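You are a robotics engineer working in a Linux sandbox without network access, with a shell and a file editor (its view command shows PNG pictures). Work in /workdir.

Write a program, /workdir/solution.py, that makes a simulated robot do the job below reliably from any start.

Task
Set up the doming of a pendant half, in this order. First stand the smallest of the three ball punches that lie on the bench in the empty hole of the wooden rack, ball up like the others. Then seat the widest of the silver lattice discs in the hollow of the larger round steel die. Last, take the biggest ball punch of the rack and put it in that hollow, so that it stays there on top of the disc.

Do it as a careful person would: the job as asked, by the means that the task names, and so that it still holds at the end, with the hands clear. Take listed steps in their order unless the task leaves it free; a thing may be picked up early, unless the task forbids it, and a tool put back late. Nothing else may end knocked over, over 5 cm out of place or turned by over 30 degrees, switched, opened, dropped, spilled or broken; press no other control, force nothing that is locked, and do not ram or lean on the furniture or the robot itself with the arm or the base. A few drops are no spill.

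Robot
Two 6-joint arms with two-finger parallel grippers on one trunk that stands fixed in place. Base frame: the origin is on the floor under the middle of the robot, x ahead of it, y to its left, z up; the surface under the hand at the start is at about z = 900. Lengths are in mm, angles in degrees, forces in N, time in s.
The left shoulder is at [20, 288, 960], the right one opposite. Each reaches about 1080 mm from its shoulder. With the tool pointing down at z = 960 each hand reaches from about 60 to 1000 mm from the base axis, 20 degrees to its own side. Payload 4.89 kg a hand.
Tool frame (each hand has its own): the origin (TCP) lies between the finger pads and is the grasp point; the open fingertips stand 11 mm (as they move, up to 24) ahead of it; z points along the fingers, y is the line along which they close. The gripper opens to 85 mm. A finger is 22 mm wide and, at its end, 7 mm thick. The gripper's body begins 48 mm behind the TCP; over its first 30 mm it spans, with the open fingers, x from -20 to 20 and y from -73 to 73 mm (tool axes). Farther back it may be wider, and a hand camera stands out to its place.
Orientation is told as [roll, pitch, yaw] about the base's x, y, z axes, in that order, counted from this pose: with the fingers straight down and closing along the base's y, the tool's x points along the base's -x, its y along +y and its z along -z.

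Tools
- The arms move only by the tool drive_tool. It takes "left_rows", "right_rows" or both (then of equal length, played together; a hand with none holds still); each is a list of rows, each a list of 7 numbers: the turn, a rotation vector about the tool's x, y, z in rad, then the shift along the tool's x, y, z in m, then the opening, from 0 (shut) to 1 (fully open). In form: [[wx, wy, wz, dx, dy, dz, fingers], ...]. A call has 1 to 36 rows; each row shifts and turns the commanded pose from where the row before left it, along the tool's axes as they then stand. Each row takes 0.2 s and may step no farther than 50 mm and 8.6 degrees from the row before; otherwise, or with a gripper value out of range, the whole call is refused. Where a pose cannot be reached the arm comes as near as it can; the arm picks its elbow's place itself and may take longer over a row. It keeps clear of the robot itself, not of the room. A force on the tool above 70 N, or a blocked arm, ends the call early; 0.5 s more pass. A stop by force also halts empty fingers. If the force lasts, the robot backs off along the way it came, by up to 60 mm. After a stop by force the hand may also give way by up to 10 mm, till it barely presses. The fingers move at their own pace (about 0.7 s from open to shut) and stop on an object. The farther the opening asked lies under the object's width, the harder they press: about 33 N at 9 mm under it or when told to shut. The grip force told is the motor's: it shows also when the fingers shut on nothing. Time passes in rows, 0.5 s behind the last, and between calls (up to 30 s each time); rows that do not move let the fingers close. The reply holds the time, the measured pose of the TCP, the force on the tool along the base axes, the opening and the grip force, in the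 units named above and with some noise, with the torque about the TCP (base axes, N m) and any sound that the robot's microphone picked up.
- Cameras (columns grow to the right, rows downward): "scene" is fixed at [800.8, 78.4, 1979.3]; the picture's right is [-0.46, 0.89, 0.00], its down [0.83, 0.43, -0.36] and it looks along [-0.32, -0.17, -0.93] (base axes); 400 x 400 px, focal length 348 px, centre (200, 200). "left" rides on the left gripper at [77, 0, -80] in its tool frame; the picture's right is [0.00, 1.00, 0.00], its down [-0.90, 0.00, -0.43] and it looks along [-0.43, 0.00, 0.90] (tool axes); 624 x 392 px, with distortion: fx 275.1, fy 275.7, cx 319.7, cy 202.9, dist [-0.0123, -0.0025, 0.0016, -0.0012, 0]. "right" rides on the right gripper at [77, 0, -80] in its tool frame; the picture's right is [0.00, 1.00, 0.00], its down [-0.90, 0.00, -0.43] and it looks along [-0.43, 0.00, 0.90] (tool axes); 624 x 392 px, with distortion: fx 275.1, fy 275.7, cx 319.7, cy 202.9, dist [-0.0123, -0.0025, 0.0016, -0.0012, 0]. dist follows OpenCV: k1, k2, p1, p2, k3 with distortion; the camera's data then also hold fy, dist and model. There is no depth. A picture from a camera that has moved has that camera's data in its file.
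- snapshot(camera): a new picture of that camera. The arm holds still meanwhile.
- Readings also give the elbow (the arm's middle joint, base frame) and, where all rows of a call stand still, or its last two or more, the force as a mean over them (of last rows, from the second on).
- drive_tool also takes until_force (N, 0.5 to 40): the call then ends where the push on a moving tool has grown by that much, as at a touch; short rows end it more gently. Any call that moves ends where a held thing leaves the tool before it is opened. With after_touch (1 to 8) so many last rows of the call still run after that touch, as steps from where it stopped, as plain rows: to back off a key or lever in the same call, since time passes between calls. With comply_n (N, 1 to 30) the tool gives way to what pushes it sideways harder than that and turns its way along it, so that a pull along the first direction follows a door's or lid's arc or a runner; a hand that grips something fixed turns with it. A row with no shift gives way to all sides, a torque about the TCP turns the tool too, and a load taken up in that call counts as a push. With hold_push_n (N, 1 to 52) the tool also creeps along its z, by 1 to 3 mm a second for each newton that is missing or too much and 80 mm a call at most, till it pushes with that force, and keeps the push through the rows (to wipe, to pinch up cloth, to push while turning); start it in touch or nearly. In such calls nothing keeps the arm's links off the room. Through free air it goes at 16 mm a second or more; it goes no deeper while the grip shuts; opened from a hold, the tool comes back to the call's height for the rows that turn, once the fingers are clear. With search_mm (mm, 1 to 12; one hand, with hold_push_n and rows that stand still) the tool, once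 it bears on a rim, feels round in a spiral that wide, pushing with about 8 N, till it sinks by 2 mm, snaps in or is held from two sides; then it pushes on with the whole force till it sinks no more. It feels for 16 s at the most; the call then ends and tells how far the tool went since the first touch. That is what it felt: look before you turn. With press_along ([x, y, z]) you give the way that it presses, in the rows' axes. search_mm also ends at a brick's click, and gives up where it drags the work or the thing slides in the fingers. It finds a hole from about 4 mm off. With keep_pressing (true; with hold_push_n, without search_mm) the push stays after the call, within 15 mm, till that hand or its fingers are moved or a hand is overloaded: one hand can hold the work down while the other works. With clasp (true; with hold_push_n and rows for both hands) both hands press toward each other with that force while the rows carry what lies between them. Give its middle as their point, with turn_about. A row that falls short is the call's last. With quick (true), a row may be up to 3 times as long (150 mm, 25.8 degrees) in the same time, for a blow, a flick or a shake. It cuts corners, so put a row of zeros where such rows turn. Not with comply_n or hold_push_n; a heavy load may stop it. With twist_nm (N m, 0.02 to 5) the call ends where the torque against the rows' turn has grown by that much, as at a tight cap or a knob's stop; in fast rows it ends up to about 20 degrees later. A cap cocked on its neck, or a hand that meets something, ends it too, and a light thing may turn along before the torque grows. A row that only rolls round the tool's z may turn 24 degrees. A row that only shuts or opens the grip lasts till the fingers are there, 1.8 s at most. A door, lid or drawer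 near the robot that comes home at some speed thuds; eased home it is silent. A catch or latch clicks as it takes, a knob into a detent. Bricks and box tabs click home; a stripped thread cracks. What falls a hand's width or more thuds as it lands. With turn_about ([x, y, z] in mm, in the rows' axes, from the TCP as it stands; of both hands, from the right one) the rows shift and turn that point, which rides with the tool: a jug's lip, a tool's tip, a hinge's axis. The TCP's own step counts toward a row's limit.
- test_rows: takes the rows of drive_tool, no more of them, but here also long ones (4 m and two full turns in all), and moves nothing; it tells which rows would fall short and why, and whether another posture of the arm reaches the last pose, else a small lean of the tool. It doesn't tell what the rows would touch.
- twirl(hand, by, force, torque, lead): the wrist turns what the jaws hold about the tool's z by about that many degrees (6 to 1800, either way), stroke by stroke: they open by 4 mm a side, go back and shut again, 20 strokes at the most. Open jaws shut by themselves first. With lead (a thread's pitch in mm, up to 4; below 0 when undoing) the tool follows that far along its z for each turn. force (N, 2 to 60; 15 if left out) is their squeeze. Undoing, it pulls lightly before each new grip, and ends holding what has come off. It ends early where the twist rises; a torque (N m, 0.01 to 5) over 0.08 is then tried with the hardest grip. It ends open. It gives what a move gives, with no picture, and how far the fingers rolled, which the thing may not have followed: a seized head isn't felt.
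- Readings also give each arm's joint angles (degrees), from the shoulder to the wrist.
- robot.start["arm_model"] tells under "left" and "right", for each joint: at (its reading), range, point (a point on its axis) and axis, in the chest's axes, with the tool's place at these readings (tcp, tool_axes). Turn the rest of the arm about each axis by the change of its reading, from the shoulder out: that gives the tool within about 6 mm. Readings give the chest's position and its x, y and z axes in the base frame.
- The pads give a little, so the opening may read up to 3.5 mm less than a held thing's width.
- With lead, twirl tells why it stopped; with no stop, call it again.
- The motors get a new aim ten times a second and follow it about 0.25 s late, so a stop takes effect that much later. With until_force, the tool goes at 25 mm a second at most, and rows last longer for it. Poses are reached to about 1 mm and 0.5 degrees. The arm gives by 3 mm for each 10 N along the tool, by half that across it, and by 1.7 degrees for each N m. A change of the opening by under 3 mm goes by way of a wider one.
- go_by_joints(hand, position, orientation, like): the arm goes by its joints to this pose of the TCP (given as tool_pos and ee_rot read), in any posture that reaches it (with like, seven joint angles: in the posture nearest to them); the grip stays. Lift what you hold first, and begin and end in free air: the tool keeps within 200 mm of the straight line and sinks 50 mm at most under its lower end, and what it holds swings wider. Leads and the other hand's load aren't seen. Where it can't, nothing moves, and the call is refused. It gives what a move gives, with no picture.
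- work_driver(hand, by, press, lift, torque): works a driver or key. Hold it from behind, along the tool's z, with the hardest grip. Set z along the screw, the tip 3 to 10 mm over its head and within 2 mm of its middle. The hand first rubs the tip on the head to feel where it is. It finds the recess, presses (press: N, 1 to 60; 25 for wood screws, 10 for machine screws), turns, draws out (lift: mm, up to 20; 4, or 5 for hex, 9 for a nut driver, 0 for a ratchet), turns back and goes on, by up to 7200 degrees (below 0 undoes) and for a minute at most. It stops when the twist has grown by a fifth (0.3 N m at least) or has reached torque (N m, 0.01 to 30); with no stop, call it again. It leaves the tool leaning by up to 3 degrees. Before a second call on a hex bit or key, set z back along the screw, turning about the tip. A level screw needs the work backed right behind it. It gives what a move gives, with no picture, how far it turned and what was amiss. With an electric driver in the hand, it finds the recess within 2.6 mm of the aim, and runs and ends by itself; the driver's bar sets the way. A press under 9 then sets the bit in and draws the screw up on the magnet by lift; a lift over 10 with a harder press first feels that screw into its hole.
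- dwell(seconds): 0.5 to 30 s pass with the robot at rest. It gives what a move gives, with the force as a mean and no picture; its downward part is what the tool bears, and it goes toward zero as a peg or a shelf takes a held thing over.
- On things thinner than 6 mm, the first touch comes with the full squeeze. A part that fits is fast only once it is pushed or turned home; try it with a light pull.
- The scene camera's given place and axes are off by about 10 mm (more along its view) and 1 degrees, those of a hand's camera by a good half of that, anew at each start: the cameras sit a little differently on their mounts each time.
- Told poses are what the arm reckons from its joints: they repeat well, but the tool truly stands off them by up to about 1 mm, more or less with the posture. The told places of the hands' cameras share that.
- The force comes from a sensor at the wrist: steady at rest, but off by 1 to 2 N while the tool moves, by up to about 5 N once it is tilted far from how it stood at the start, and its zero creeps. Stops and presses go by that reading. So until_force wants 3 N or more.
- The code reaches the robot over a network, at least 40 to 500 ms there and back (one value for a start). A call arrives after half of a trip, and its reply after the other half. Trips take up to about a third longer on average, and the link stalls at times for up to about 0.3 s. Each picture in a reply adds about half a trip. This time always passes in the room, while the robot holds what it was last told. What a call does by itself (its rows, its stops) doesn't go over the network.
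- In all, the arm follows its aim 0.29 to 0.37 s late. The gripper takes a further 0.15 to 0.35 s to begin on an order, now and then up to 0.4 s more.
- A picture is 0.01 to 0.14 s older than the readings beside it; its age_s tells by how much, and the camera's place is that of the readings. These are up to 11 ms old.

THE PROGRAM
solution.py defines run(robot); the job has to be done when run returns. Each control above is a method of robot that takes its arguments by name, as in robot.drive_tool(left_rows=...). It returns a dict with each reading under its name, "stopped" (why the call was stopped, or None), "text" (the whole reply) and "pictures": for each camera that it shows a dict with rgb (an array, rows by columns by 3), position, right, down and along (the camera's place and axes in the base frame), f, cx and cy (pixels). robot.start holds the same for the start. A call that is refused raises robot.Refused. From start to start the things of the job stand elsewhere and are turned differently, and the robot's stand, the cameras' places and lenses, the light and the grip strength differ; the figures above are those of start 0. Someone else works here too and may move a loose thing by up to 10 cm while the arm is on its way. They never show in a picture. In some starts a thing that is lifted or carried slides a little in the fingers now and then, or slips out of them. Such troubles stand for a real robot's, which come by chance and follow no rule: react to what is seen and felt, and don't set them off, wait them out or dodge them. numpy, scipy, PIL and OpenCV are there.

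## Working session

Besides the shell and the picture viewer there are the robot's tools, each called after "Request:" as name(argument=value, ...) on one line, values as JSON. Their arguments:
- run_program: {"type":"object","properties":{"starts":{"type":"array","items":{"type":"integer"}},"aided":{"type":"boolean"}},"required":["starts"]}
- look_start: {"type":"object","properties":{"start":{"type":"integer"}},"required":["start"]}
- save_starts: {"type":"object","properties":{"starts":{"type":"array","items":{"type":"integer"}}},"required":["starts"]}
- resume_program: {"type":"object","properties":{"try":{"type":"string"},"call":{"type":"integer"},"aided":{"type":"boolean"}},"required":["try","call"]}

Start 0 reads:
time: 0.0
left_tool_pos: [445.8, 161.9, 1220.6]
left_ee_rot: [0.0, 0.0, 0.0]
left_force: [0.0, 0.0, 0.0]
left_wrist_torque: [0.0, 0.0, 0.0]
left_width: 85.2
left_grip_force: 0.0
left_joint angles: [17.0, -5.4, 0.0, 83.7, 78.3, 90.0, 17.0]
left_elbow: [19.9, 425.1, 1383.1]
right_tool_pos: [497.0, -258.2, 1216.5]
right_ee_rot: [0.0, 0.0, 0.0]
right_force: [0.0, 0.0, 0.0]
right_wrist_torque: [0.0, 0.0, 0.0]
right_width: 85.2
right_grip_force: 0.1
right_joint angles: [3.6, -5.1, 0.0, 84.1, 78.9, 90.0, 3.6]
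right_elbow: [21.0, -415.2, 1383.0]
chest position: [-0.1, 0.1, 960.0]
chest axes: [[1.0, -0.0002, 0.0], [0.0002, 1.0, 0.0], [0.0, 0.0, 1.0]]
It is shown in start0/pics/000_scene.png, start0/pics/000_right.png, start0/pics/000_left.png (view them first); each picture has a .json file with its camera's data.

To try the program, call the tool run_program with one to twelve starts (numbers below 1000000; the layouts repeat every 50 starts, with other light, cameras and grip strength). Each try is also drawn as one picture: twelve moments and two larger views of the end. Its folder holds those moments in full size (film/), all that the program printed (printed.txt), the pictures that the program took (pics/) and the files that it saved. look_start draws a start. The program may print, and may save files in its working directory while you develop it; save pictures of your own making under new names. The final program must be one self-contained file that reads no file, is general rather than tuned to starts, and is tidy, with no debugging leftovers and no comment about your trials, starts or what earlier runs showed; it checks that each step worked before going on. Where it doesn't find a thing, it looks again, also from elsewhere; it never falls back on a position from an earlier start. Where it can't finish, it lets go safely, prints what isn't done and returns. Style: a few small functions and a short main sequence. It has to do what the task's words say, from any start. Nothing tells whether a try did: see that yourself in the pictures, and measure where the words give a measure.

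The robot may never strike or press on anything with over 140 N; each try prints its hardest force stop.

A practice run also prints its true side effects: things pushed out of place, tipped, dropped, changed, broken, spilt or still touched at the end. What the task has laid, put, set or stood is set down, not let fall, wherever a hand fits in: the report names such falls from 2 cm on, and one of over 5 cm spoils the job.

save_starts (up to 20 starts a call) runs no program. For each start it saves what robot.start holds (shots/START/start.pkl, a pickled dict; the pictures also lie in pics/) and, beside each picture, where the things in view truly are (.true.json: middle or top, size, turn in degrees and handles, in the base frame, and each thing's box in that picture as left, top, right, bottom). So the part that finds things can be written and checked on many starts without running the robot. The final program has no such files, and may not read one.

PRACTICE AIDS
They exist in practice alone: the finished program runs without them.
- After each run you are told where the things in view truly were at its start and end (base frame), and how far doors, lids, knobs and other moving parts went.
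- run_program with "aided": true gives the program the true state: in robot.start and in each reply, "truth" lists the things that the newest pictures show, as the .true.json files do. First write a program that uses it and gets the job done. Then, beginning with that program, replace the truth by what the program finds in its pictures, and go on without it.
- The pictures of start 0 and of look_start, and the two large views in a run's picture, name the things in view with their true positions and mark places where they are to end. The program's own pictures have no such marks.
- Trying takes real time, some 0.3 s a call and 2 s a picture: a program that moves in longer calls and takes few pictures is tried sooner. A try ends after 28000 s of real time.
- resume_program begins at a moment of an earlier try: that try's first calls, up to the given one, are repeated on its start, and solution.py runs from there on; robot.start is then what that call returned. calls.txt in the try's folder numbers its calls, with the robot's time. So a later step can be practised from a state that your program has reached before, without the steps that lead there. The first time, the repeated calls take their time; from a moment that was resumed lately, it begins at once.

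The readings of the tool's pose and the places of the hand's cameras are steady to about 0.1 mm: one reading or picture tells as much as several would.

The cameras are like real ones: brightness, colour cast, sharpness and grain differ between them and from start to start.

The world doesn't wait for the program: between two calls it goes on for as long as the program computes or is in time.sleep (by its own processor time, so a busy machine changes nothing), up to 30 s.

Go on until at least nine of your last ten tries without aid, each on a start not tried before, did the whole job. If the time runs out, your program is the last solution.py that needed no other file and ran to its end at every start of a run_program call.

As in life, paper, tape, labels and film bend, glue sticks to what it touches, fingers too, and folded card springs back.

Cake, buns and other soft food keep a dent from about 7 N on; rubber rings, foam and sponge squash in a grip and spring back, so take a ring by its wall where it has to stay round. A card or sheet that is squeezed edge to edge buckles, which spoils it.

```bash
cd /workdir; ls -laR . | head -50; cat start0/pics/*.json; nproc; free -g; python3 -c "import cv2, scipy, numpy; print(cv2.__version__, scipy.__version__, numpy.__version__)"
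```

```text
.:
total 16
drwxr-xr-x  4 agent agent 4096 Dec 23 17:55 .
drwxr-xr-x 22 root  root  4096 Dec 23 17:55 ..
drwxr-xr-x  2 agent agent 4096 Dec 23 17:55 pics
drwxr-xr-x  3 agent agent 4096 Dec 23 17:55 start0

./pics:
total 8
drwxr-xr-x 2 agent agent 4096 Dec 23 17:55 .
drwxr-xr-x 4 agent agent 4096 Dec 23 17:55 ..

./start0:
total 12
drwxr-xr-x 3 agent agent 4096 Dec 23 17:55 .
drwxr-xr-x 4 agent agent 4096 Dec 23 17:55 ..
drwxr-xr-x 2 agent agent 4096 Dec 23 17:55 pics

./start0/pics:
total 868
drwxr-xr-x 2 agent agent   4096 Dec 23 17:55 .
drwxr-xr-x 3 agent agent   4096 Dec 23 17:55 ..
-rw-r--r-- 1 agent agent    275 Jan  1  1970 000_left.json
-rw-r--r-- 1 agent agent 318047 Jan  1  1970 000_left.png
-rw-r--r-- 1 agent agent    268 Jan  1  1970 000_right.json
-rw-r--r-- 1 agent agent 292010 Jan  1  1970 000_right.png
-rw-r--r-- 1 agent agent    194 Jan  1  1970 000_scene.json
-rw-r--r-- 1 agent agent 250336 Jan  1  1970 000_scene.png
{"position": [368.2, 161.7, 1300.7], "right": [0.0007, 1.0, -0.0001], "down": [0.9023, -0.0006, 0.4312], "along": [0.4312, -0.0005, -0.9023], "f": 275.1, "cx": 319.7, "cy": 202.9, "fy": 275.7, "dist": [-0.0123, -0.0025, 0.0016, -0.0012, 0], "model": "radial", "age_s": 0.109}{"position": [419.7, -258.2, 1296.0], "right": [0.0, 1.0, 0.0001], "down": [0.9028, -0.0, 0.4301], "along": [0.4301, 0.0001, -0.9028], "f": 275.1, "cx": 319.7, "cy": 202.9, "fy": 275.7, "dist": [-0.0123, -0.0025, 0.0016, -0.0012, 0], "model": "radial", "age_s": 0.134}{"position": [800.8, 78.4, 1979.3], "right": [-0.4615, 0.8871, 0.0], "down": [0.8276, 0.4305, -0.3603], "along": [-0.3196, -0.1663, -0.9328], "f": 348.1, "cx": 200.0, "cy": 200.0, "age_s": 0.12}2
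               total        used        free      shared  buff/cache   available
Mem:               3           0           3           0           0           3
Swap:              0           0           0
4.12.0 1.16.1 2.3.5
```

View /workdir/start0/pics/000_scene.png

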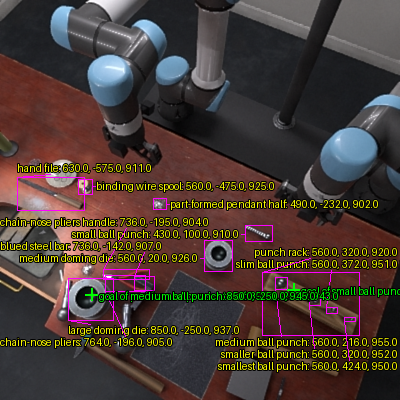

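View /workdir/start0/pics/000_right.png

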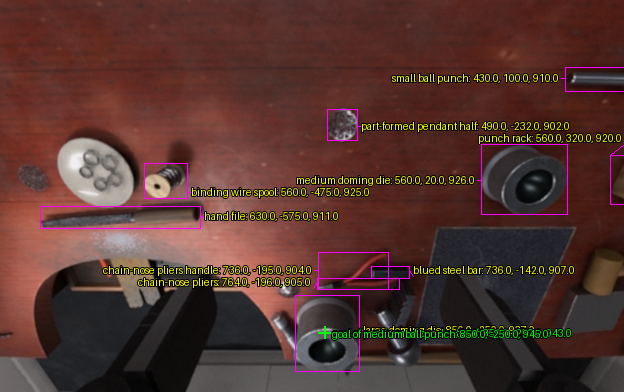

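View /workdir/start0/pics/000_left.png

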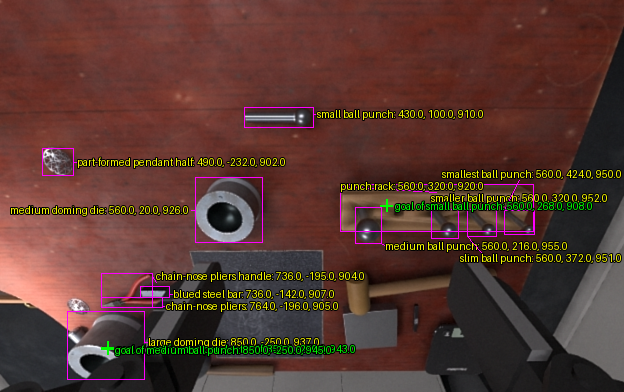

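Request:
save_starts(starts=[0,1,2,3,4,5,6,7,8,9,10,11,12,13,14,15,16,17,18,19])

```text
shots/0: start.pkl, pics/000_scene.true.json, pics/000_right.true.json, pics/000_left.true.json
shots/1: start.pkl, pics/000_scene.true.json, pics/000_right.true.json, pics/000_left.true.json
shots/2: start.pkl, pics/000_scene.true.json, pics/000_right.true.json, pics/000_left.true.json
shots/3: start.pkl, pics/000_scene.true.json, pics/000_right.true.json, pics/000_left.true.json
shots/4: start.pkl, pics/000_scene.true.json, pics/000_right.true.json, pics/000_left.true.json
shots/5: start.pkl, pics/000_scene.true.json, pics/000_right.true.json, pics/000_left.true.json
shots/6: start.pkl, pics/000_scene.true.json, pics/000_right.true.json, pics/000_left.true.json
shots/7: start.pkl, pics/000_scene.true.json, pics/000_right.true.json, pics/000_left.true.json
shots/8: start.pkl, pics/000_scene.true.json, pics/000_right.true.json, pics/000_left.true.json
shots/9: start.pkl, pics/000_scene.true.json, pics/000_right.true.json, pics/000_left.true.json
shots/10: start.pkl, pics/000_scene.true.json, pics/000_right.true.json, pics/000_left.true.json
shots/11: start.pkl, pics/000_scene.true.json, pics/000_right.true.json, pics/000_left.true.json
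shots/12: start.pkl, pics/000_scene.true.json, pics/000_right.true.json, pics/000_left.true.json
shots/13: start.pkl, pics/000_scene.true.json, pics/000_right.true.json, pics/000_left.true.json
shots/14: start.pkl, pics/000_scene.true.json, pics/000_right.true.json, pics/000_left.true.json
shots/15: start.pkl, pics/000_scene.true.json, pics/000_right.true.json, pics/000_left.true.json
shots/16: start.pkl, pics/000_scene.true.json, pics/000_right.true.json, pics/000_left.true.json
shots/17: start.pkl, pics/000_scene.true.json, pics/000_right.true.json, pics/000_left.true.json
shots/18: start.pkl, pics/000_scene.true.json, pics/000_right.true.json, pics/000_left.true.json
shots/19: start.pkl, pics/000_scene.true.json, pics/000_right.true.json, pics/000_left.true.json
```

Request:
look_start(start=1)

```text
time: 0.0
left_tool_pos: [354.8, 157.5, 1281.1]
left_ee_rot: [0.0, 0.0, 0.0]
left_force: [0.0, 0.0, 0.0]
left_wrist_torque: [0.0, 0.0, 0.0]
left_width: 85.2
left_grip_force: 0.0
left_joint angles: [21.8, -12.5, 0.0, 80.3, 67.8, 90.0, 21.8]
left_elbow: [-27.9, 448.0, 1375.0]
right_tool_pos: [353.6, -158.8, 1289.9]
right_ee_rot: [0.2, 0.0, 0.0]
right_force: [0.0, 0.0, 0.0]
right_wrist_torque: [0.0, 0.0, 0.0]
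right_width: 85.2
right_grip_force: 0.1
right_joint angles: [21.6, -12.3, 0.0, 78.7, 66.5, 89.9, 21.6]
right_elbow: [-26.9, -447.0, 1374.9]
chest position: [-0.1, 0.0, 959.9]
chest axes: [[1.0, 0.0, 0.0], [0.0, 1.0, 0.0], [0.0, 0.0, 1.0]]
pictures: runs/002_start1/pics/000_scene.png, runs/002_start1/pics/000_right.png, runs/002_start1/pics/000_left.png
```

Request:
save_starts(starts=[20,21,22,23,24,25,26,27,28,29,30,31,32,33,34,35,36,37,38,39])

```text
shots/20: start.pkl, pics/000_scene.true.json, pics/000_right.true.json, pics/000_left.true.json
shots/21: start.pkl, pics/000_scene.true.json, pics/000_right.true.json, pics/000_left.true.json
shots/22: start.pkl, pics/000_scene.true.json, pics/000_right.true.json, pics/000_left.true.json
shots/23: start.pkl, pics/000_scene.true.json, pics/000_right.true.json, pics/000_left.true.json
shots/24: start.pkl, pics/000_scene.true.json, pics/000_right.true.json, pics/000_left.true.json
shots/25: start.pkl, pics/000_scene.true.json, pics/000_right.true.json, pics/000_left.true.json
shots/26: start.pkl, pics/000_scene.true.json, pics/000_right.true.json, pics/000_left.true.json
shots/27: start.pkl, pics/000_scene.true.json, pics/000_right.true.json, pics/000_left.true.json
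shots/28: start.pkl, pics/000_scene.true.json, pics/000_right.true.json, pics/000_left.true.json
shots/29: start.pkl, pics/000_scene.true.json, pics/000_right.true.json, pics/000_left.true.json
shots/30: start.pkl, pics/000_scene.true.json, pics/000_right.true.json, pics/000_left.true.json
shots/31: start.pkl, pics/000_scene.true.json, pics/000_right.true.json, pics/000_left.true.json
shots/32: start.pkl, pics/000_scene.true.json, pics/000_right.true.json, pics/000_left.true.json
shots/33: start.pkl, pics/000_scene.true.json, pics/000_right.true.json, pics/000_left.true.json
shots/34: start.pkl, pics/000_scene.true.json, pics/000_right.true.json, pics/000_left.true.json
shots/35: start.pkl, pics/000_scene.true.json, pics/000_right.true.json, pics/000_left.true.json
shots/36: start.pkl, pics/000_scene.true.json, pics/000_right.true.json, pics/000_left.true.json
shots/37: start.pkl, pics/000_scene.true.json, pics/000_right.true.json, pics/000_left.true.json
shots/38: start.pkl, pics/000_scene.true.json, pics/000_right.true.json, pics/000_left.true.json
shots/39: start.pkl, pics/000_scene.true.json, pics/000_right.true.json, pics/000_left.true.json
```

```bash
cd /workdir; ls shots/0 shots/0/pics; for c in scene left right; do echo; echo $c; cat shots/0/pics/000_$c.true.json; done; python3 -c "
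import pickle
d=pickle.load(open('shots/0/start.pkl','rb'))
for k,v in d.items():
    if k=='pictures':
        for c,p in v.items(): print(c,{a:(b if a!='rgb' else b.shape) for a,b in p.items()})
    else: print(k,repr(v))
"
```

```text
shots/0:
pics
start.pkl

shots/0/pics:
000_left.json
000_left.png
000_left.true.json
000_right.json
000_right.png
000_right.true.json
000_scene.json
000_scene.png
000_scene.true.json

scene
{"time_s": 0.0, "things": [{"name": "small ball punch", "centre": [430.0, 100.0, 910.0], "size": [25.0, 25.0, 90.0], "yaw": -90.0, "tilt": 94, "foot_top_z": [895.0, 926.0], "box": [245, 225, 272, 241]}, {"name": "second rack hole", "top": [560.0, 268.0, 908.0], "size": [16.0, 16.0], "yaw": -90.0}, {"name": "part-formed pendant half", "centre": [490.0, -232.0, 902.0], "size": [41.0, 41.0, 5.0], "yaw": 83.0, "tilt": 0, "foot_top_z": [900.0, 905.0], "box": [153, 198, 166, 209]}, {"name": "large doming die hollow", "top": [850.0, -250.0, 943.0], "size": [47.0, 47.0], "yaw": -90.0}, {"name": "medium ball punch", "centre": [560.0, 216.0, 955.0], "size": [32.0, 32.0, 94.0], "yaw": -90.0, "tilt": 180, "foot_top_z": [908.0, 1002.0], "box": [275, 277, 287, 289]}, {"name": "large doming die", "centre": [850.0, -250.0, 937.0], "size": [111.0, 111.0, 74.0], "yaw": -90.0, "tilt": 0, "foot_top_z": [900.0, 974.0], "box": [68, 278, 113, 320]}, {"name": "smaller ball punch", "centre": [560.0, 320.0, 952.0], "size": [20.0, 20.0, 88.0], "yaw": -90.0, "tilt": 180, "foot_top_z": [908.0, 996.0], "box": [309, 297, 320, 305]}, {"name": "medium doming die", "centre": [560.0, 20.0, 926.0], "size": [87.0, 87.0, 52.0], "yaw": -90.0, "tilt": 0, "foot_top_z": [900.0, 952.0], "box": [204, 240, 232, 271]}, {"name": "slim ball punch", "centre": [560.0, 372.0, 951.0], "size": [16.0, 16.0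, 86.0], "yaw": -90.0, "tilt": 180, "foot_top_z": [908.0, 994.0], "box": [326, 307, 337, 313]}, {"name": "punch rack", "centre": [560.0, 320.0, 920.0], "size": [270.0, 60.0, 40.0], "yaw": -90.0, "tilt": 0, "foot_top_z": [900.0, 940.0], "box": [262, 272, 359, 335]}, {"name": "binding wire spool", "centre": [560.0, -475.0, 925.0], "size": [33.0, 33.0, 50.0], "yaw": -90.0, "tilt": 0, "foot_top_z": [900.0, 950.0], "box": [78, 179, 92, 194]}, {"name": "smallest ball punch", "centre": [560.0, 424.0, 950.0], "size": [12.0, 12.0, 84.0], "yaw": -90.0, "tilt": 180, "foot_top_z": [908.0, 992.0], "box": [344, 317, 355, 321]}, {"name": "chain-nose pliers handle", "centre": [736.0, -195.0, 904.0], "moves": "turns", "axis": [0.0, 0.0, 1.0], "pivot": [767.0, -232.0, 905.0], "now": 0.0, "shut_open": [0.0, 28.0], "box": [103, 269, 149, 279]}, {"name": "blued steel bar", "centre": [736.0, -142.0, 907.0], "size": [62.0, 15.0, 15.0], "yaw": 89.0, "tilt": 0, "foot_top_z": [900.0, 915.0], "box": [134, 276, 154, 290]}, {"name": "chain-nose pliers", "centre": [764.0, -196.0, 905.0], "size": [142.0, 24.0, 9.0], "yaw": -76.0, "tilt": 0, "foot_top_z": [900.0, 909.0], "box": [105, 275, 145, 291]}, {"name": "hand file", "centre": [630.0, -575.0, 911.0], "size": [250.0, 22.0, 22.0], "yaw": -86.0, "tilt": 0, "foot_top_z": [900.0, 922.0], "box": [17, 177, 84, 210]}]}
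left
{"time_s": 0.0, "things": [{"name": "small ball punch", "centre": [430.0, 100.0, 910.0], "size": [25.0, 25.0, 90.0], "yaw": -90.0, "tilt": 94, "foot_top_z": [895.0, 926.0], "box": [244, 107, 313, 127]}, {"name": "second rack hole", "top": [560.0, 268.0, 908.0], "size": [16.0, 16.0], "yaw": -90.0}, {"name": "part-formed pendant half", "centre": [490.0, -232.0, 902.0], "size": [41.0, 41.0, 5.0], "yaw": 83.0, "tilt": 0, "foot_top_z": [900.0, 905.0], "box": [42, 148, 73, 175]}, {"name": "large doming die hollow", "top": [850.0, -250.0, 943.0], "size": [47.0, 47.0], "yaw": -90.0}, {"name": "medium ball punch", "centre": [560.0, 216.0, 955.0], "size": [32.0, 32.0, 94.0], "yaw": -90.0, "tilt": 180, "foot_top_z": [908.0, 1002.0], "box": [355, 207, 381, 243]}, {"name": "large doming die", "centre": [850.0, -250.0, 937.0], "size": [111.0, 111.0, 74.0], "yaw": -90.0, "tilt": 0, "foot_top_z": [900.0, 974.0], "box": [67, 311, 144, 379]}, {"name": "smaller ball punch", "centre": [560.0, 320.0, 952.0], "size": [20.0, 20.0, 88.0], "yaw": -90.0, "tilt": 180, "foot_top_z": [908.0, 996.0], "box": [431, 209, 458, 238]}, {"name": "medium doming die", "centre": [560.0, 20.0, 926.0], "size": [87.0, 87.0, 52.0], "yaw": -90.0, "tilt": 0, "foot_top_z": [900.0, 952.0], "box": [195, 177, 262, 242]}, {"name": "slim ball punch", "centre": [560.0, 372.0, 951.0], "size": [16.0, 16.0, 86.0], "yaw": -90.0, "tilt": 180, "foot_top_z": [908.0, 994.0], "box": [467, 209, 496, 236]}, {"name": "punch rack", "centre": [560.0, 320.0, 920.0], "size": [270.0, 60.0, 40.0], "yaw": -90.0, "tilt": 0, "foot_top_z": [900.0, 940.0], "box": [340, 184, 533, 231]}, {"name": "binding wire spool", "centre": [560.0, -475.0, 925.0], "size": [33.0, 33.0, 50.0], "yaw": -90.0, "tilt": 0, "foot_top_z": [900.0, 950.0]}, {"name":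 "smallest ball punch", "centre": [560.0, 424.0, 950.0], "size": [12.0, 12.0, 84.0], "yaw": -90.0, "tilt": 180, "foot_top_z": [908.0, 992.0], "box": [504, 210, 534, 234]}, {"name": "chain-nose pliers handle", "centre": [736.0, -195.0, 904.0], "moves": "turns", "axis": [0.0, 0.0, 1.0], "pivot": [767.0, -232.0, 905.0], "now": 0.0, "shut_open": [0.0, 28.0], "box": [101, 273, 152, 307]}, {"name": "blued steel bar", "centre": [736.0, -142.0, 907.0], "size": [62.0, 15.0, 15.0], "yaw": 89.0, "tilt": 0, "foot_top_z": [900.0, 915.0], "box": [140, 286, 169, 297]}, {"name": "chain-nose pliers", "centre": [764.0, -196.0, 905.0], "size": [142.0, 24.0, 9.0], "yaw": -76.0, "tilt": 0, "foot_top_z": [900.0, 909.0], "box": [101, 297, 162, 307]}, {"name": "hand file", "centre": [630.0, -575.0, 911.0], "size": [250.0, 22.0, 22.0], "yaw": -86.0, "tilt": 0, "foot_top_z": [900.0, 922.0]}]}
right
{"time_s": 0.0, "things": [{"name": "small ball punch", "centre": [430.0, 100.0, 910.0], "size": [25.0, 25.0, 90.0], "yaw": -90.0, "tilt": 94, "foot_top_z": [895.0, 926.0], "box": [565, 67, 647, 91]}, {"name": "second rack hole", "top": [560.0, 268.0, 908.0], "size": [16.0, 16.0], "yaw": -90.0}, {"name": "part-formed pendant half", "centre": [490.0, -232.0, 902.0], "size": [41.0, 41.0, 5.0], "yaw": 83.0, "tilt": 0, "foot_top_z": [900.0, 905.0], "box": [327, 109, 357, 140]}, {"name": "large doming die hollow", "top": [850.0, -250.0, 943.0], "size": [47.0, 47.0], "yaw": -90.0}, {"name": "medium ball punch", "centre": [560.0, 216.0, 955.0], "size": [32.0, 32.0, 94.0], "yaw": -90.0, "tilt": 180, "foot_top_z": [908.0, 1002.0]}, {"name": "large doming die", "centre": [850.0, -250.0, 937.0], "size": [111.0, 111.0, 74.0], "yaw": -90.0, "tilt": 0, "foot_top_z": [900.0, 974.0], "box": [295, 295, 359, 371]}, {"name":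 "smaller ball punch", "centre": [560.0, 320.0, 952.0], "size": [20.0, 20.0, 88.0], "yaw": -90.0, "tilt": 180, "foot_top_z": [908.0, 996.0]}, {"name": "medium doming die", "centre": [560.0, 20.0, 926.0], "size": [87.0, 87.0, 52.0], "yaw": -90.0, "tilt": 0, "foot_top_z": [900.0, 952.0], "box": [481, 144, 567, 214]}, {"name": "slim ball punch", "centre": [560.0, 372.0, 951.0], "size": [16.0, 16.0, 86.0], "yaw": -90.0, "tilt": 180, "foot_top_z": [908.0, 994.0]}, {"name": "punch rack", "centre": [560.0, 320.0, 920.0], "size": [270.0, 60.0, 40.0], "yaw": -90.0, "tilt": 0, "foot_top_z": [900.0, 940.0], "box": [610, 155, 651, 204]}, {"name": "binding wire spool", "centre": [560.0, -475.0, 925.0], "size": [33.0, 33.0, 50.0], "yaw": -90.0, "tilt": 0, "foot_top_z": [900.0, 950.0], "box": [144, 163, 187, 198]}, {"name": "smallest ball punch", "centre": [560.0, 424.0, 950.0], "size": [12.0, 12.0, 84.0], "yaw": -90.0, "tilt": 180, "foot_top_z": [908.0, 992.0]}, {"name": "chain-nose pliers handle", "centre": [736.0, -195.0, 904.0], "moves": "turns", "axis": [0.0, 0.0, 1.0], "pivot": [767.0, -232.0, 905.0], "now": 0.0, "shut_open": [0.0, 28.0], "box": [318, 252, 388, 289]}, {"name": "blued steel bar", "centre": [736.0, -142.0, 907.0], "size": [62.0, 15.0, 15.0], "yaw": 89.0, "tilt": 0, "foot_top_z": [900.0, 915.0], "box": [371, 266, 409, 278]}, {"name": "chain-nose pliers", "centre": [764.0, -196.0, 905.0], "size": [142.0, 24.0, 9.0], "yaw": -76.0, "tilt": 0, "foot_top_z": [900.0, 909.0], "box": [317, 278, 399, 289]}, {"name": "hand file", "centre": [630.0, -575.0, 911.0], "size": [250.0, 22.0, 22.0], "yaw": -86.0, "tilt": 0, "foot_top_z": [900.0, 922.0], "box": [40, 206, 200, 228]}]}stopped None
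text 'time: 0.0\nleft_tool_pos: [445.8, 161.9, 1220.6]\nleft_ee_rot: [0.0, 0.0, 0.0]\nleft_force: [0.0, 0.0, 0.0]\nleft_wrist_torque: [0.0, 0.0, 0.0]\nleft_width: 85.2\nleft_grip_force: 0.0\nleft_joint angles: [17.0, -5.4, 0.0, 83.7, 78.3, 90.0, 17.0]\nleft_elbow: [19.9, 425.1, 1383.1]\nright_tool_pos: [497.0, -258.2, 1216.5]\nright_ee_rot: [0.0, 0.0, 0.0]\nright_force: [0.0, 0.0, 0.0]\nright_wrist_torque: [0.0, 0.0, 0.0]\nright_width: 85.2\nright_grip_force: 0.1\nright_joint angles: [3.6, -5.1, 0.0, 84.1, 78.9, 90.0, 3.6]\nright_elbow: [21.0, -415.2, 1383.0]\nchest position: [-0.1, 0.1, 960.0]\nchest axes: [[1.0, -0.0002, 0.0], [0.0002, 1.0, 0.0], [0.0, 0.0, 1.0]]'
time 0.0
left_tool_pos [445.8, 161.9, 1220.6]
left_ee_rot [0.0, 0.0, 0.0]
left_force [0.0, 0.0, 0.0]
left_wrist_torque [0.0, 0.0, 0.0]
left_width 85.2
left_grip_force 0.0
left_joint angles [17.0, -5.4, 0.0, 83.7, 78.3, 90.0, 17.0]
left_elbow [19.9, 425.1, 1383.1]
right_tool_pos [497.0, -258.2, 1216.5]
right_ee_rot [0.0, 0.0, 0.0]
right_force [0.0, 0.0, 0.0]
right_wrist_torque [0.0, 0.0, 0.0]
right_width 85.2
right_grip_force 0.1
right_joint angles [3.6, -5.1, 0.0, 84.1, 78.9, 90.0, 3.6]
right_elbow [21.0, -415.2, 1383.0]
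chest position [-0.1, 0.1, 960.0]
chest axes [[1.0, -0.0002, 0.0], [0.0002, 1.0, 0.0], [0.0, 0.0, 1.0]]
scene {'position': array([ 800.8,   78.4, 1979.3]), 'right': array([-0.4615,  0.8871,  0.    ]), 'down': array([ 0.8276,  0.4305, -0.3603]), 'along': array([-0.3196, -0.1663, -0.9328]), 'f': 348.1, 'cx': 200.0, 'cy': 200.0, 'age_s': 0.12, 'rgb': (400, 400, 3)}
right {'position': array([ 419.7, -258.2, 1296. ]), 'right': array([0.e+00, 1.e+00, 1.e-04]), 'down': array([ 0.9028, -0.    ,  0.4301]), 'along': array([ 4.301e-01,  1.000e-04, -9.028e-01]), 'f': 275.1, 'cx': 319.7, 'cy': 202.9, 'fy': 275.7, 'dist': array([-0.0123, -0.0025,  0.0016, -0.0012,  0.    ]), 'model': 'radial', 'age_s': 0.134, 'rgb': (392, 624, 3)}
left {'position': array([ 368.2,  161.7, 1300.7]), 'right': array([ 7.e-04,  1.e+00, -1.e-04]), 'down': array([ 9.023e-01, -6.000e-04,  4.312e-01]), 'along': array([ 4.312e-01, -5.000e-04, -9.023e-01]), 'f': 275.1, 'cx': 319.7, 'cy': 202.9, 'fy': 275.7, 'dist': array([-0.0123, -0.0025,  0.0016, -0.0012,  0.    ]), 'model': 'radial', 'age_s': 0.109, 'rgb': (392, 624, 3)}
arm_model {'left': {'at': [16.98, -5.36, 0.0, 83.66, 78.33, 89.98, 16.98], 'range': [[-170.0, 170.0], [-95.0, 112.0], [0.0, 0.0], [2.0, 164.0], [-66.0, 273.0], [-170.0, 170.0], [-175.0, 175.0]], 'point': [[60.0, 420.0, 0.0], [19.7, 288.0, 0.0], [19.7, 288.0, 0.0], [20.0, 424.9, 423.1], [387.1, 312.8, 502.7], [350.0, 191.3, 502.7], [445.7, 162.1, 402.7]], 'axis': [[0.0, 0.0, -1.0], [0.2921, 0.9564, 0.0], [0.0, 0.0, 0.0], [0.2921, 0.9564, 0.0], [-0.2921, -0.9564, 0.0], [0.9564, -0.2921, 0.0006], [-0.0005, 0.0005, 1.0]], 'slides': [False, False, False, False, False, False, False], 'tcp': [445.8, 162.0, 260.7], 'tool_axes': [[-1.0, 0.0001, -0.0005], [0.0001, 1.0, -0.0005], [0.0005, -0.0005, -1.0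]]}, 'right': {'at': [3.62, -5.14, 0.0, 84.07, 78.89, 90.02, 3.6], 'range': [[-170.0, 170.0], [-95.0, 112.0], [0.0, 0.0], [2.0, 164.0], [-66.0, 273.0], [-170.0, 170.0], [-175.0, 175.0]], 'point': [[60.0, -420.0, 0.0], [51.3, -282.3, 0.0], [51.3, -282.3, 0.0], [21.6, -415.4, 423.3], [405.5, -391.1, 498.6], [397.5, -264.4, 498.6], [497.2, -258.1, 398.5]], 'axis': [[0.0, 0.0, 1.0], [-0.0631, 0.998, 0.0], [0.0, 0.0, 0.0], [-0.0631, 0.998, 0.0], [0.0631, -0.998, 0.0], [-0.998, -0.0631, 0.0006], [-0.0005, -0.0004, -1.0]], 'slides': [False, False, False, False, False, False, False], 'tcp': [497.1, -258.2, 256.5], 'tool_axes': [[-1.0, -0.0003, 0.0005], [-0.0003, 1.0, -0.0004], [-0.0005, -0.0004, -1.0]]}}
```

Request:
save_starts(starts=[40,41,42,43,44,45,46,47,48,49])

```text
shots/40: start.pkl, pics/000_scene.true.json, pics/000_right.true.json, pics/000_left.true.json
shots/41: start.pkl, pics/000_scene.true.json, pics/000_right.true.json, pics/000_left.true.json
shots/42: start.pkl, pics/000_scene.true.json, pics/000_right.true.json, pics/000_left.true.json
shots/43: start.pkl, pics/000_scene.true.json, pics/000_right.true.json, pics/000_left.true.json
shots/44: start.pkl, pics/000_scene.true.json, pics/000_right.true.json, pics/000_left.true.json
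shots/45: start.pkl, pics/000_scene.true.json, pics/000_right.true.json, pics/000_left.true.json
shots/46: start.pkl, pics/000_scene.true.json, pics/000_right.true.json, pics/000_left.true.json
shots/47: start.pkl, pics/000_scene.true.json, pics/000_right.true.json, pics/000_left.true.json
shots/48: start.pkl, pics/000_scene.true.json, pics/000_right.true.json, pics/000_left.true.json
shots/49: start.pkl, pics/000_scene.true.json, pics/000_right.true.json, pics/000_left.true.json
```

```bash
cd /workdir; cat > tr.py <<'E'
import json,pickle,sys
def things(s):
    d={}
    for c in ['scene','left','right']:
        for t in json.load(open(f'shots/{s}/pics/000_{c}.true.json'))['things']:
            d.setdefault(t['name'],t)
    return d
if __name__=='__main__':
    for s in range(int(sys.argv[1]),int(sys.argv[2])):
        print('==',s)
        for n,t in things(s).items():
            print('  ',n,t.get('centre',t.get('top')),t.get('size'),t.get('yaw'),t.get('tilt'),t.get('foot_top_z'))
E
python3 tr.py 1 7
```

```text
== 1
   small ball punch [380.0, 100.0, 910.0] [25.0, 25.0, 90.0] -90.0 94 [895.0, 926.0]
   second rack hole [510.0, 268.0, 908.0] [16.0, 16.0] -90.0 None None
   part-formed pendant half [508.0, -191.0, 902.0] [41.0, 41.0, 5.0] -104.0 0 [900.0, 905.0]
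   large doming die hollow [800.0, -250.0, 943.0] [47.0, 47.0] -90.0 None None
   medium ball punch [510.0, 216.0, 955.0] [32.0, 32.0, 94.0] -90.0 180 [908.0, 1002.0]
   large doming die [800.0, -250.0, 937.0] [111.0, 111.0, 74.0] -90.0 0 [900.0, 974.0]
   smaller ball punch [510.0, 320.0, 952.0] [20.0, 20.0, 88.0] -90.0 180 [908.0, 996.0]
   medium doming die [510.0, 20.0, 926.0] [87.0, 87.0, 52.0] -90.0 0 [900.0, 952.0]
   slim ball punch [510.0, 372.0, 951.0] [16.0, 16.0, 86.0] -90.0 180 [908.0, 994.0]
   punch rack [510.0, 320.0, 920.0] [270.0, 60.0, 40.0] -90.0 0 [900.0, 940.0]
== 2
   small ball punch [430.0, 50.0, 910.0] [25.0, 25.0, 90.0] -90.0 94 [895.0, 926.0]
   second rack hole [560.0, 218.0, 908.0] [16.0, 16.0] -90.0 None None
   part-formed pendant half [654.0, -154.0, 902.0] [41.0, 41.0, 5.0] 16.0 0 [900.0, 905.0]
   large doming die hollow [850.0, -300.0, 943.0] [47.0, 47.0] -90.0 None None
   medium ball punch [560.0, 166.0, 955.0] [32.0, 32.0, 94.0] -90.0 180 [908.0, 1002.0]
   large doming die [850.0, -300.0, 937.0] [111.0, 111.0, 74.0] -90.0 0 [900.0, 974.0]
   smaller ball punch [560.0, 270.0, 952.0] [20.0, 20.0, 88.0] -90.0 180 [908.0, 996.0]
   slim ball punch [560.0, 322.0, 951.0] [16.0, 16.0, 86.0] -90.0 180 [908.0, 994.0]
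   punch rack [560.0, 270.0, 920.0] [270.0, 60.0, 40.0] -90.0 0 [900.0, 940.0]
   smallest ball punch [560.0, 374.0, 950.0] [12.0, 12.0, 84.0] -90.0 180 [908.0, 992.0]
   rawhide mallet [715.0, 280.0, 914.0] [258.0, 72.0, 37.0] -82.0 2 [891.0, 938.0]
   medium doming die [560.0, -30.0, 926.0] [87.0, 87.0, 52.0] -90.0 0 [900.0, 952.0]
   fineness stamp [810.0, 288.0, 903.0] [7.0, 7.0, 70.0] -84.0 90 [900.0, 907.0]
   steel bench block [825.0, 200.0, 910.0] [100.0, 100.0, 20.0] -84.0 0 [900.0, 920.0]
== 3
   small ball punch [430.0, 50.0, 910.0] [25.0, 25.0, 90.0] -90.0 94 [895.0, 926.0]
   second rack hole [560.0, 218.0, 908.0] [16.0, 16.0] -90.0 None None
   part-formed pendant half [680.0, -309.0, 902.0] [41.0, 41.0, 5.0] -2.0 0 [900.0, 905.0]
   large doming die hollow [850.0, -300.0, 943.0] [47.0, 47.0] -90.0 None None
   medium ball punch [560.0, 166.0, 955.0] [32.0, 32.0, 94.0] -90.0 180 [908.0, 1002.0]
   large doming die [850.0, -300.0, 937.0] [111.0, 111.0, 74.0] -90.0 0 [900.0, 974.0]
   medium doming die [560.0, -30.0, 926.0] [87.0, 87.0, 52.0] -90.0 0 [900.0, 952.0]
   chain-nose pliers handle [736.0, -245.0, 904.0] None None None None
   blued steel bar [736.0, -192.0, 907.0] [62.0, 15.0, 15.0] 89.0 0 [900.0, 915.0]
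   smaller ball punch [560.0, 270.0, 952.0] [20.0, 20.0, 88.0] -90.0 180 [908.0, 996.0]
   chain-nose pliers [764.0, -246.0, 905.0] [142.0, 24.0, 9.0] -76.0 0 [900.0, 909.0]
   swage block [782.0, -171.0, 926.0] [69.0, 15.0, 53.0] 173.0 0 [900.0, 953.0]
   binding wire spool [560.0, -525.0, 925.0] [33.0, 33.0, 50.0] -90.0 0 [900.0, 950.0]
   slim ball punch [560.0, 322.0, 951.0] [16.0, 16.0, 86.0] -90.0 180 [908.0, 994.0]
   punch rack [560.0, 270.0, 920.0] [270.0, 60.0, 40.0] -90.0 0 [900.0, 940.0]
   finished pendant half [782.0, -369.0, 904.0] [41.0, 41.0, 8.0] -80.0 180 [900.0, 908.0]
== 4
   small ball punch [480.0, 100.0, 910.0] [25.0, 25.0, 90.0] -90.0 94 [895.0, 926.0]
   second rack hole [610.0, 268.0, 908.0] [16.0, 16.0] -90.0 None None
   part-formed pendant half [579.0, -140.0, 902.0] [41.0, 41.0, 5.0] 150.0 0 [900.0, 905.0]
   large doming die hollow [900.0, -250.0, 943.0] [47.0, 47.0] -90.0 None None
   medium ball punch [610.0, 216.0, 955.0] [32.0, 32.0, 94.0] -90.0 180 [908.0, 1002.0]
   large doming die [900.0, -250.0, 937.0] [111.0, 111.0, 74.0] -90.0 0 [900.0, 974.0]
   smaller ball punch [610.0, 320.0, 952.0] [20.0, 20.0, 88.0] -90.0 180 [908.0, 996.0]
   binding wire spool [610.0, -475.0, 925.0] [33.0, 33.0, 50.0] -90.0 0 [900.0, 950.0]
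   slim ball punch [610.0, 372.0, 951.0] [16.0, 16.0, 86.0] -90.0 180 [908.0, 994.0]
   punch rack [610.0, 320.0, 920.0] [270.0, 60.0, 40.0] -90.0 0 [900.0, 940.0]
   medium doming die [610.0, 20.0, 926.0] [87.0, 87.0, 52.0] -90.0 0 [900.0, 952.0]
   smallest ball punch [610.0, 424.0, 950.0] [12.0, 12.0, 84.0] -90.0 180 [908.0, 992.0]
   chain-nose pliers handle [786.0, -195.0, 904.0] None None None None
   blued steel bar [786.0, -142.0, 907.0] [62.0, 15.0, 15.0] 89.0 0 [900.0, 915.0]
   chain-nose pliers [814.0, -196.0, 905.0] [142.0, 24.0, 9.0] -76.0 0 [900.0, 909.0]
   hand file [680.0, -575.0, 911.0] [250.0, 22.0, 22.0] -86.0 0 [900.0, 922.0]
== 5
   small ball punch [380.0, 150.0, 910.0] [25.0, 25.0, 90.0] -90.0 94 [895.0, 926.0]
   second rack hole [510.0, 318.0, 908.0] [16.0, 16.0] -90.0 None None
   part-formed pendant half [573.0, -180.0, 902.0] [41.0, 41.0, 5.0] 45.0 0 [900.0, 905.0]
   large doming die hollow [800.0, -200.0, 943.0] [47.0, 47.0] -90.0 None None
   medium ball punch [510.0, 266.0, 955.0] [32.0, 32.0, 94.0] -90.0 180 [908.0, 1002.0]
   large doming die [800.0, -200.0, 937.0] [111.0, 111.0, 74.0] -90.0 0 [900.0, 974.0]
   smaller ball punch [510.0, 370.0, 952.0] [20.0, 20.0, 88.0] -90.0 180 [908.0, 996.0]
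   medium doming die [510.0, 70.0, 926.0] [87.0, 87.0, 52.0] -90.0 0 [900.0, 952.0]
   slim ball punch [510.0, 422.0, 951.0] [16.0, 16.0, 86.0] -90.0 180 [908.0, 994.0]
   punch rack [510.0, 370.0, 920.0] [270.0, 60.0, 40.0] -90.0 0 [900.0, 940.0]
   rawhide mallet [664.0, 380.0, 914.0] [258.0, 72.0, 37.0] -82.0 2 [891.0, 938.0]
   smallest ball punch [510.0, 474.0, 950.0] [12.0, 12.0, 84.0] -90.0 180 [908.0, 992.0]
   abrasive sheet [742.0, 93.0, 900.0] None None None None
   steel bench block [775.0, 300.0, 910.0] [100.0, 100.0, 20.0] -84.0 0 [900.0, 920.0]
   fineness stamp [760.0, 389.0, 903.0] [7.0, 7.0, 70.0] -84.0 90 [900.0, 907.0]
   kitchen scale tare button [783.0, 448.0, 919.0] None None None None
== 6
   small ball punch [480.0, 100.0, 910.0] [25.0, 25.0, 90.0] -90.0 94 [895.0, 926.0]
   second rack hole [610.0, 268.0, 908.0] [16.0, 16.0] -90.0 None None
   part-formed pendant half [544.0, -127.0, 902.0] [41.0, 41.0, 5.0] -71.0 0 [900.0, 905.0]
   large doming die hollow [675.0, -256.0, 943.0] [47.0, 47.0] -180.0 None None
   medium ball punch [610.0, 216.0, 955.0] [32.0, 32.0, 94.0] -90.0 180 [908.0, 1002.0]
   large doming die [675.0, -256.0, 937.0] [111.0, 111.0, 74.0] -180.0 0 [900.0, 974.0]
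   medium doming die [610.0, 20.0, 926.0] [87.0, 87.0, 52.0] -90.0 0 [900.0, 952.0]
   binding wire spool [610.0, -475.0, 925.0] [33.0, 33.0, 50.0] -90.0 0 [900.0, 950.0]
   chain-nose pliers handle [786.0, -195.0, 904.0] None None None None
   blued steel bar [786.0, -142.0, 907.0] [62.0, 15.0, 15.0] 89.0 0 [900.0, 915.0]
   chain-nose pliers [814.0, -196.0, 905.0] [142.0, 24.0, 9.0] -76.0 0 [900.0, 909.0]
   swage block [832.0, -121.0, 926.0] [69.0, 15.0, 53.0] 173.0 0 [900.0, 953.0]
   smaller ball punch [610.0, 320.0, 952.0] [20.0, 20.0, 88.0] -90.0 180 [908.0, 996.0]
   finished pendant half [832.0, -319.0, 904.0] [41.0, 41.0, 8.0] -80.0 180 [900.0, 908.0]
```

```bash
cd /workdir; cat > t1.py <<'E'
from tr import *
import numpy as np
allN={}
for s in range(50):
    d=things(s)
    g=lambda n: (d[n].get('centre',d[n].get('top')) if n in d else None)
    r=np.array(g('punch rack')[:2])
    def rel(n):
        return (np.array(g(n)[:2])-r).astype(int).tolist() if n in d else None
    print(s,'rack',r,d['punch rack']['yaw'],'punch',rel('small ball punch'),d['small ball punch']['yaw'],'disc',rel('part-formed pendant half'),'Ldie',rel('large doming die'),g('large doming die'),'Mdie',rel('medium doming die'),'hole',rel('second rack hole'),'med',rel('medium ball punch'))
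    for n,t in d.items():
        if g(n) is not None: allN.setdefault(n,[]).append((s,tuple(rel(n)),t.get('size'),t.get('yaw'),t.get('tilt'),t.get('foot_top_z')))
for n,v in allN.items():
    print(n,len(v),sorted(set(x[1] for x in v))[:6],set(tuple(x[2]) if x[2] else None for x in v), v[0][3:])
E
python3 t1.py
```

```text
0 rack [560. 320.] -90.0 punch [-130, -220] -90.0 disc [-70, -552] Ldie [290, -570] [850.0, -250.0, 937.0] Mdie [0, -300] hole [0, -52] med [0, -104]
1 rack [510. 320.] -90.0 punch [-130, -220] -90.0 disc [-2, -511] Ldie [290, -570] [800.0, -250.0, 937.0] Mdie [0, -300] hole [0, -52] med [0, -104]
2 rack [560. 270.] -90.0 punch [-130, -220] -90.0 disc [94, -424] Ldie [290, -570] [850.0, -300.0, 937.0] Mdie [0, -300] hole [0, -52] med [0, -104]
3 rack [560. 270.] -90.0 punch [-130, -220] -90.0 disc [120, -579] Ldie [290, -570] [850.0, -300.0, 937.0] Mdie [0, -300] hole [0, -52] med [0, -104]
4 rack [610. 320.] -90.0 punch [-130, -220] -90.0 disc [-31, -460] Ldie [290, -570] [900.0, -250.0, 937.0] Mdie [0, -300] hole [0, -52] med [0, -104]
5 rack [510. 370.] -90.0 punch [-130, -220] -90.0 disc [63, -550] Ldie [290, -570] [800.0, -200.0, 937.0] Mdie [0, -300] hole [0, -52] med [0, -104]Traceback (most recent call last):
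  File "/workdir/t1.py", line 7, in <module>
    r=np.array(g('punch rack')[:2])
               ~~~~~~~~~~~~~~~^^^^
TypeError: 'NoneType' object is not subscriptable
```

```bash
cd /workdir; cat > t2.py <<'E'
import pickle,numpy as np,cv2,sys
def sheet(ss,cam,name,cols=4,sc=1.0):
    ims=[]
    for s in ss:
        d=pickle.load(open(f'shots/{s}/start.pkl','rb'))
        im=d['pictures'][cam]['rgb'][...,::-1].copy()
        im=cv2.resize(im,None,fx=sc,fy=sc,interpolation=cv2.INTER_CUBIC)
        cv2.putText(im,str(s),(5,20),0,0.7,(0,255,255),2)
        ims.append(im)
    while len(ims)%cols: ims.append(ims[0]*0)
    cv2.imwrite(name,np.vstack([np.hstack(ims[i:i+cols]) for i in range(0,len(ims),cols)]))
sheet(range(12),'scene','pics/sc0.png')
sheet(range(9),'right','pics/r0.png',3)
sheet(range(9),'left','pics/l0.png',3)
E
python3 t2.py
```

```text
(no output)
```

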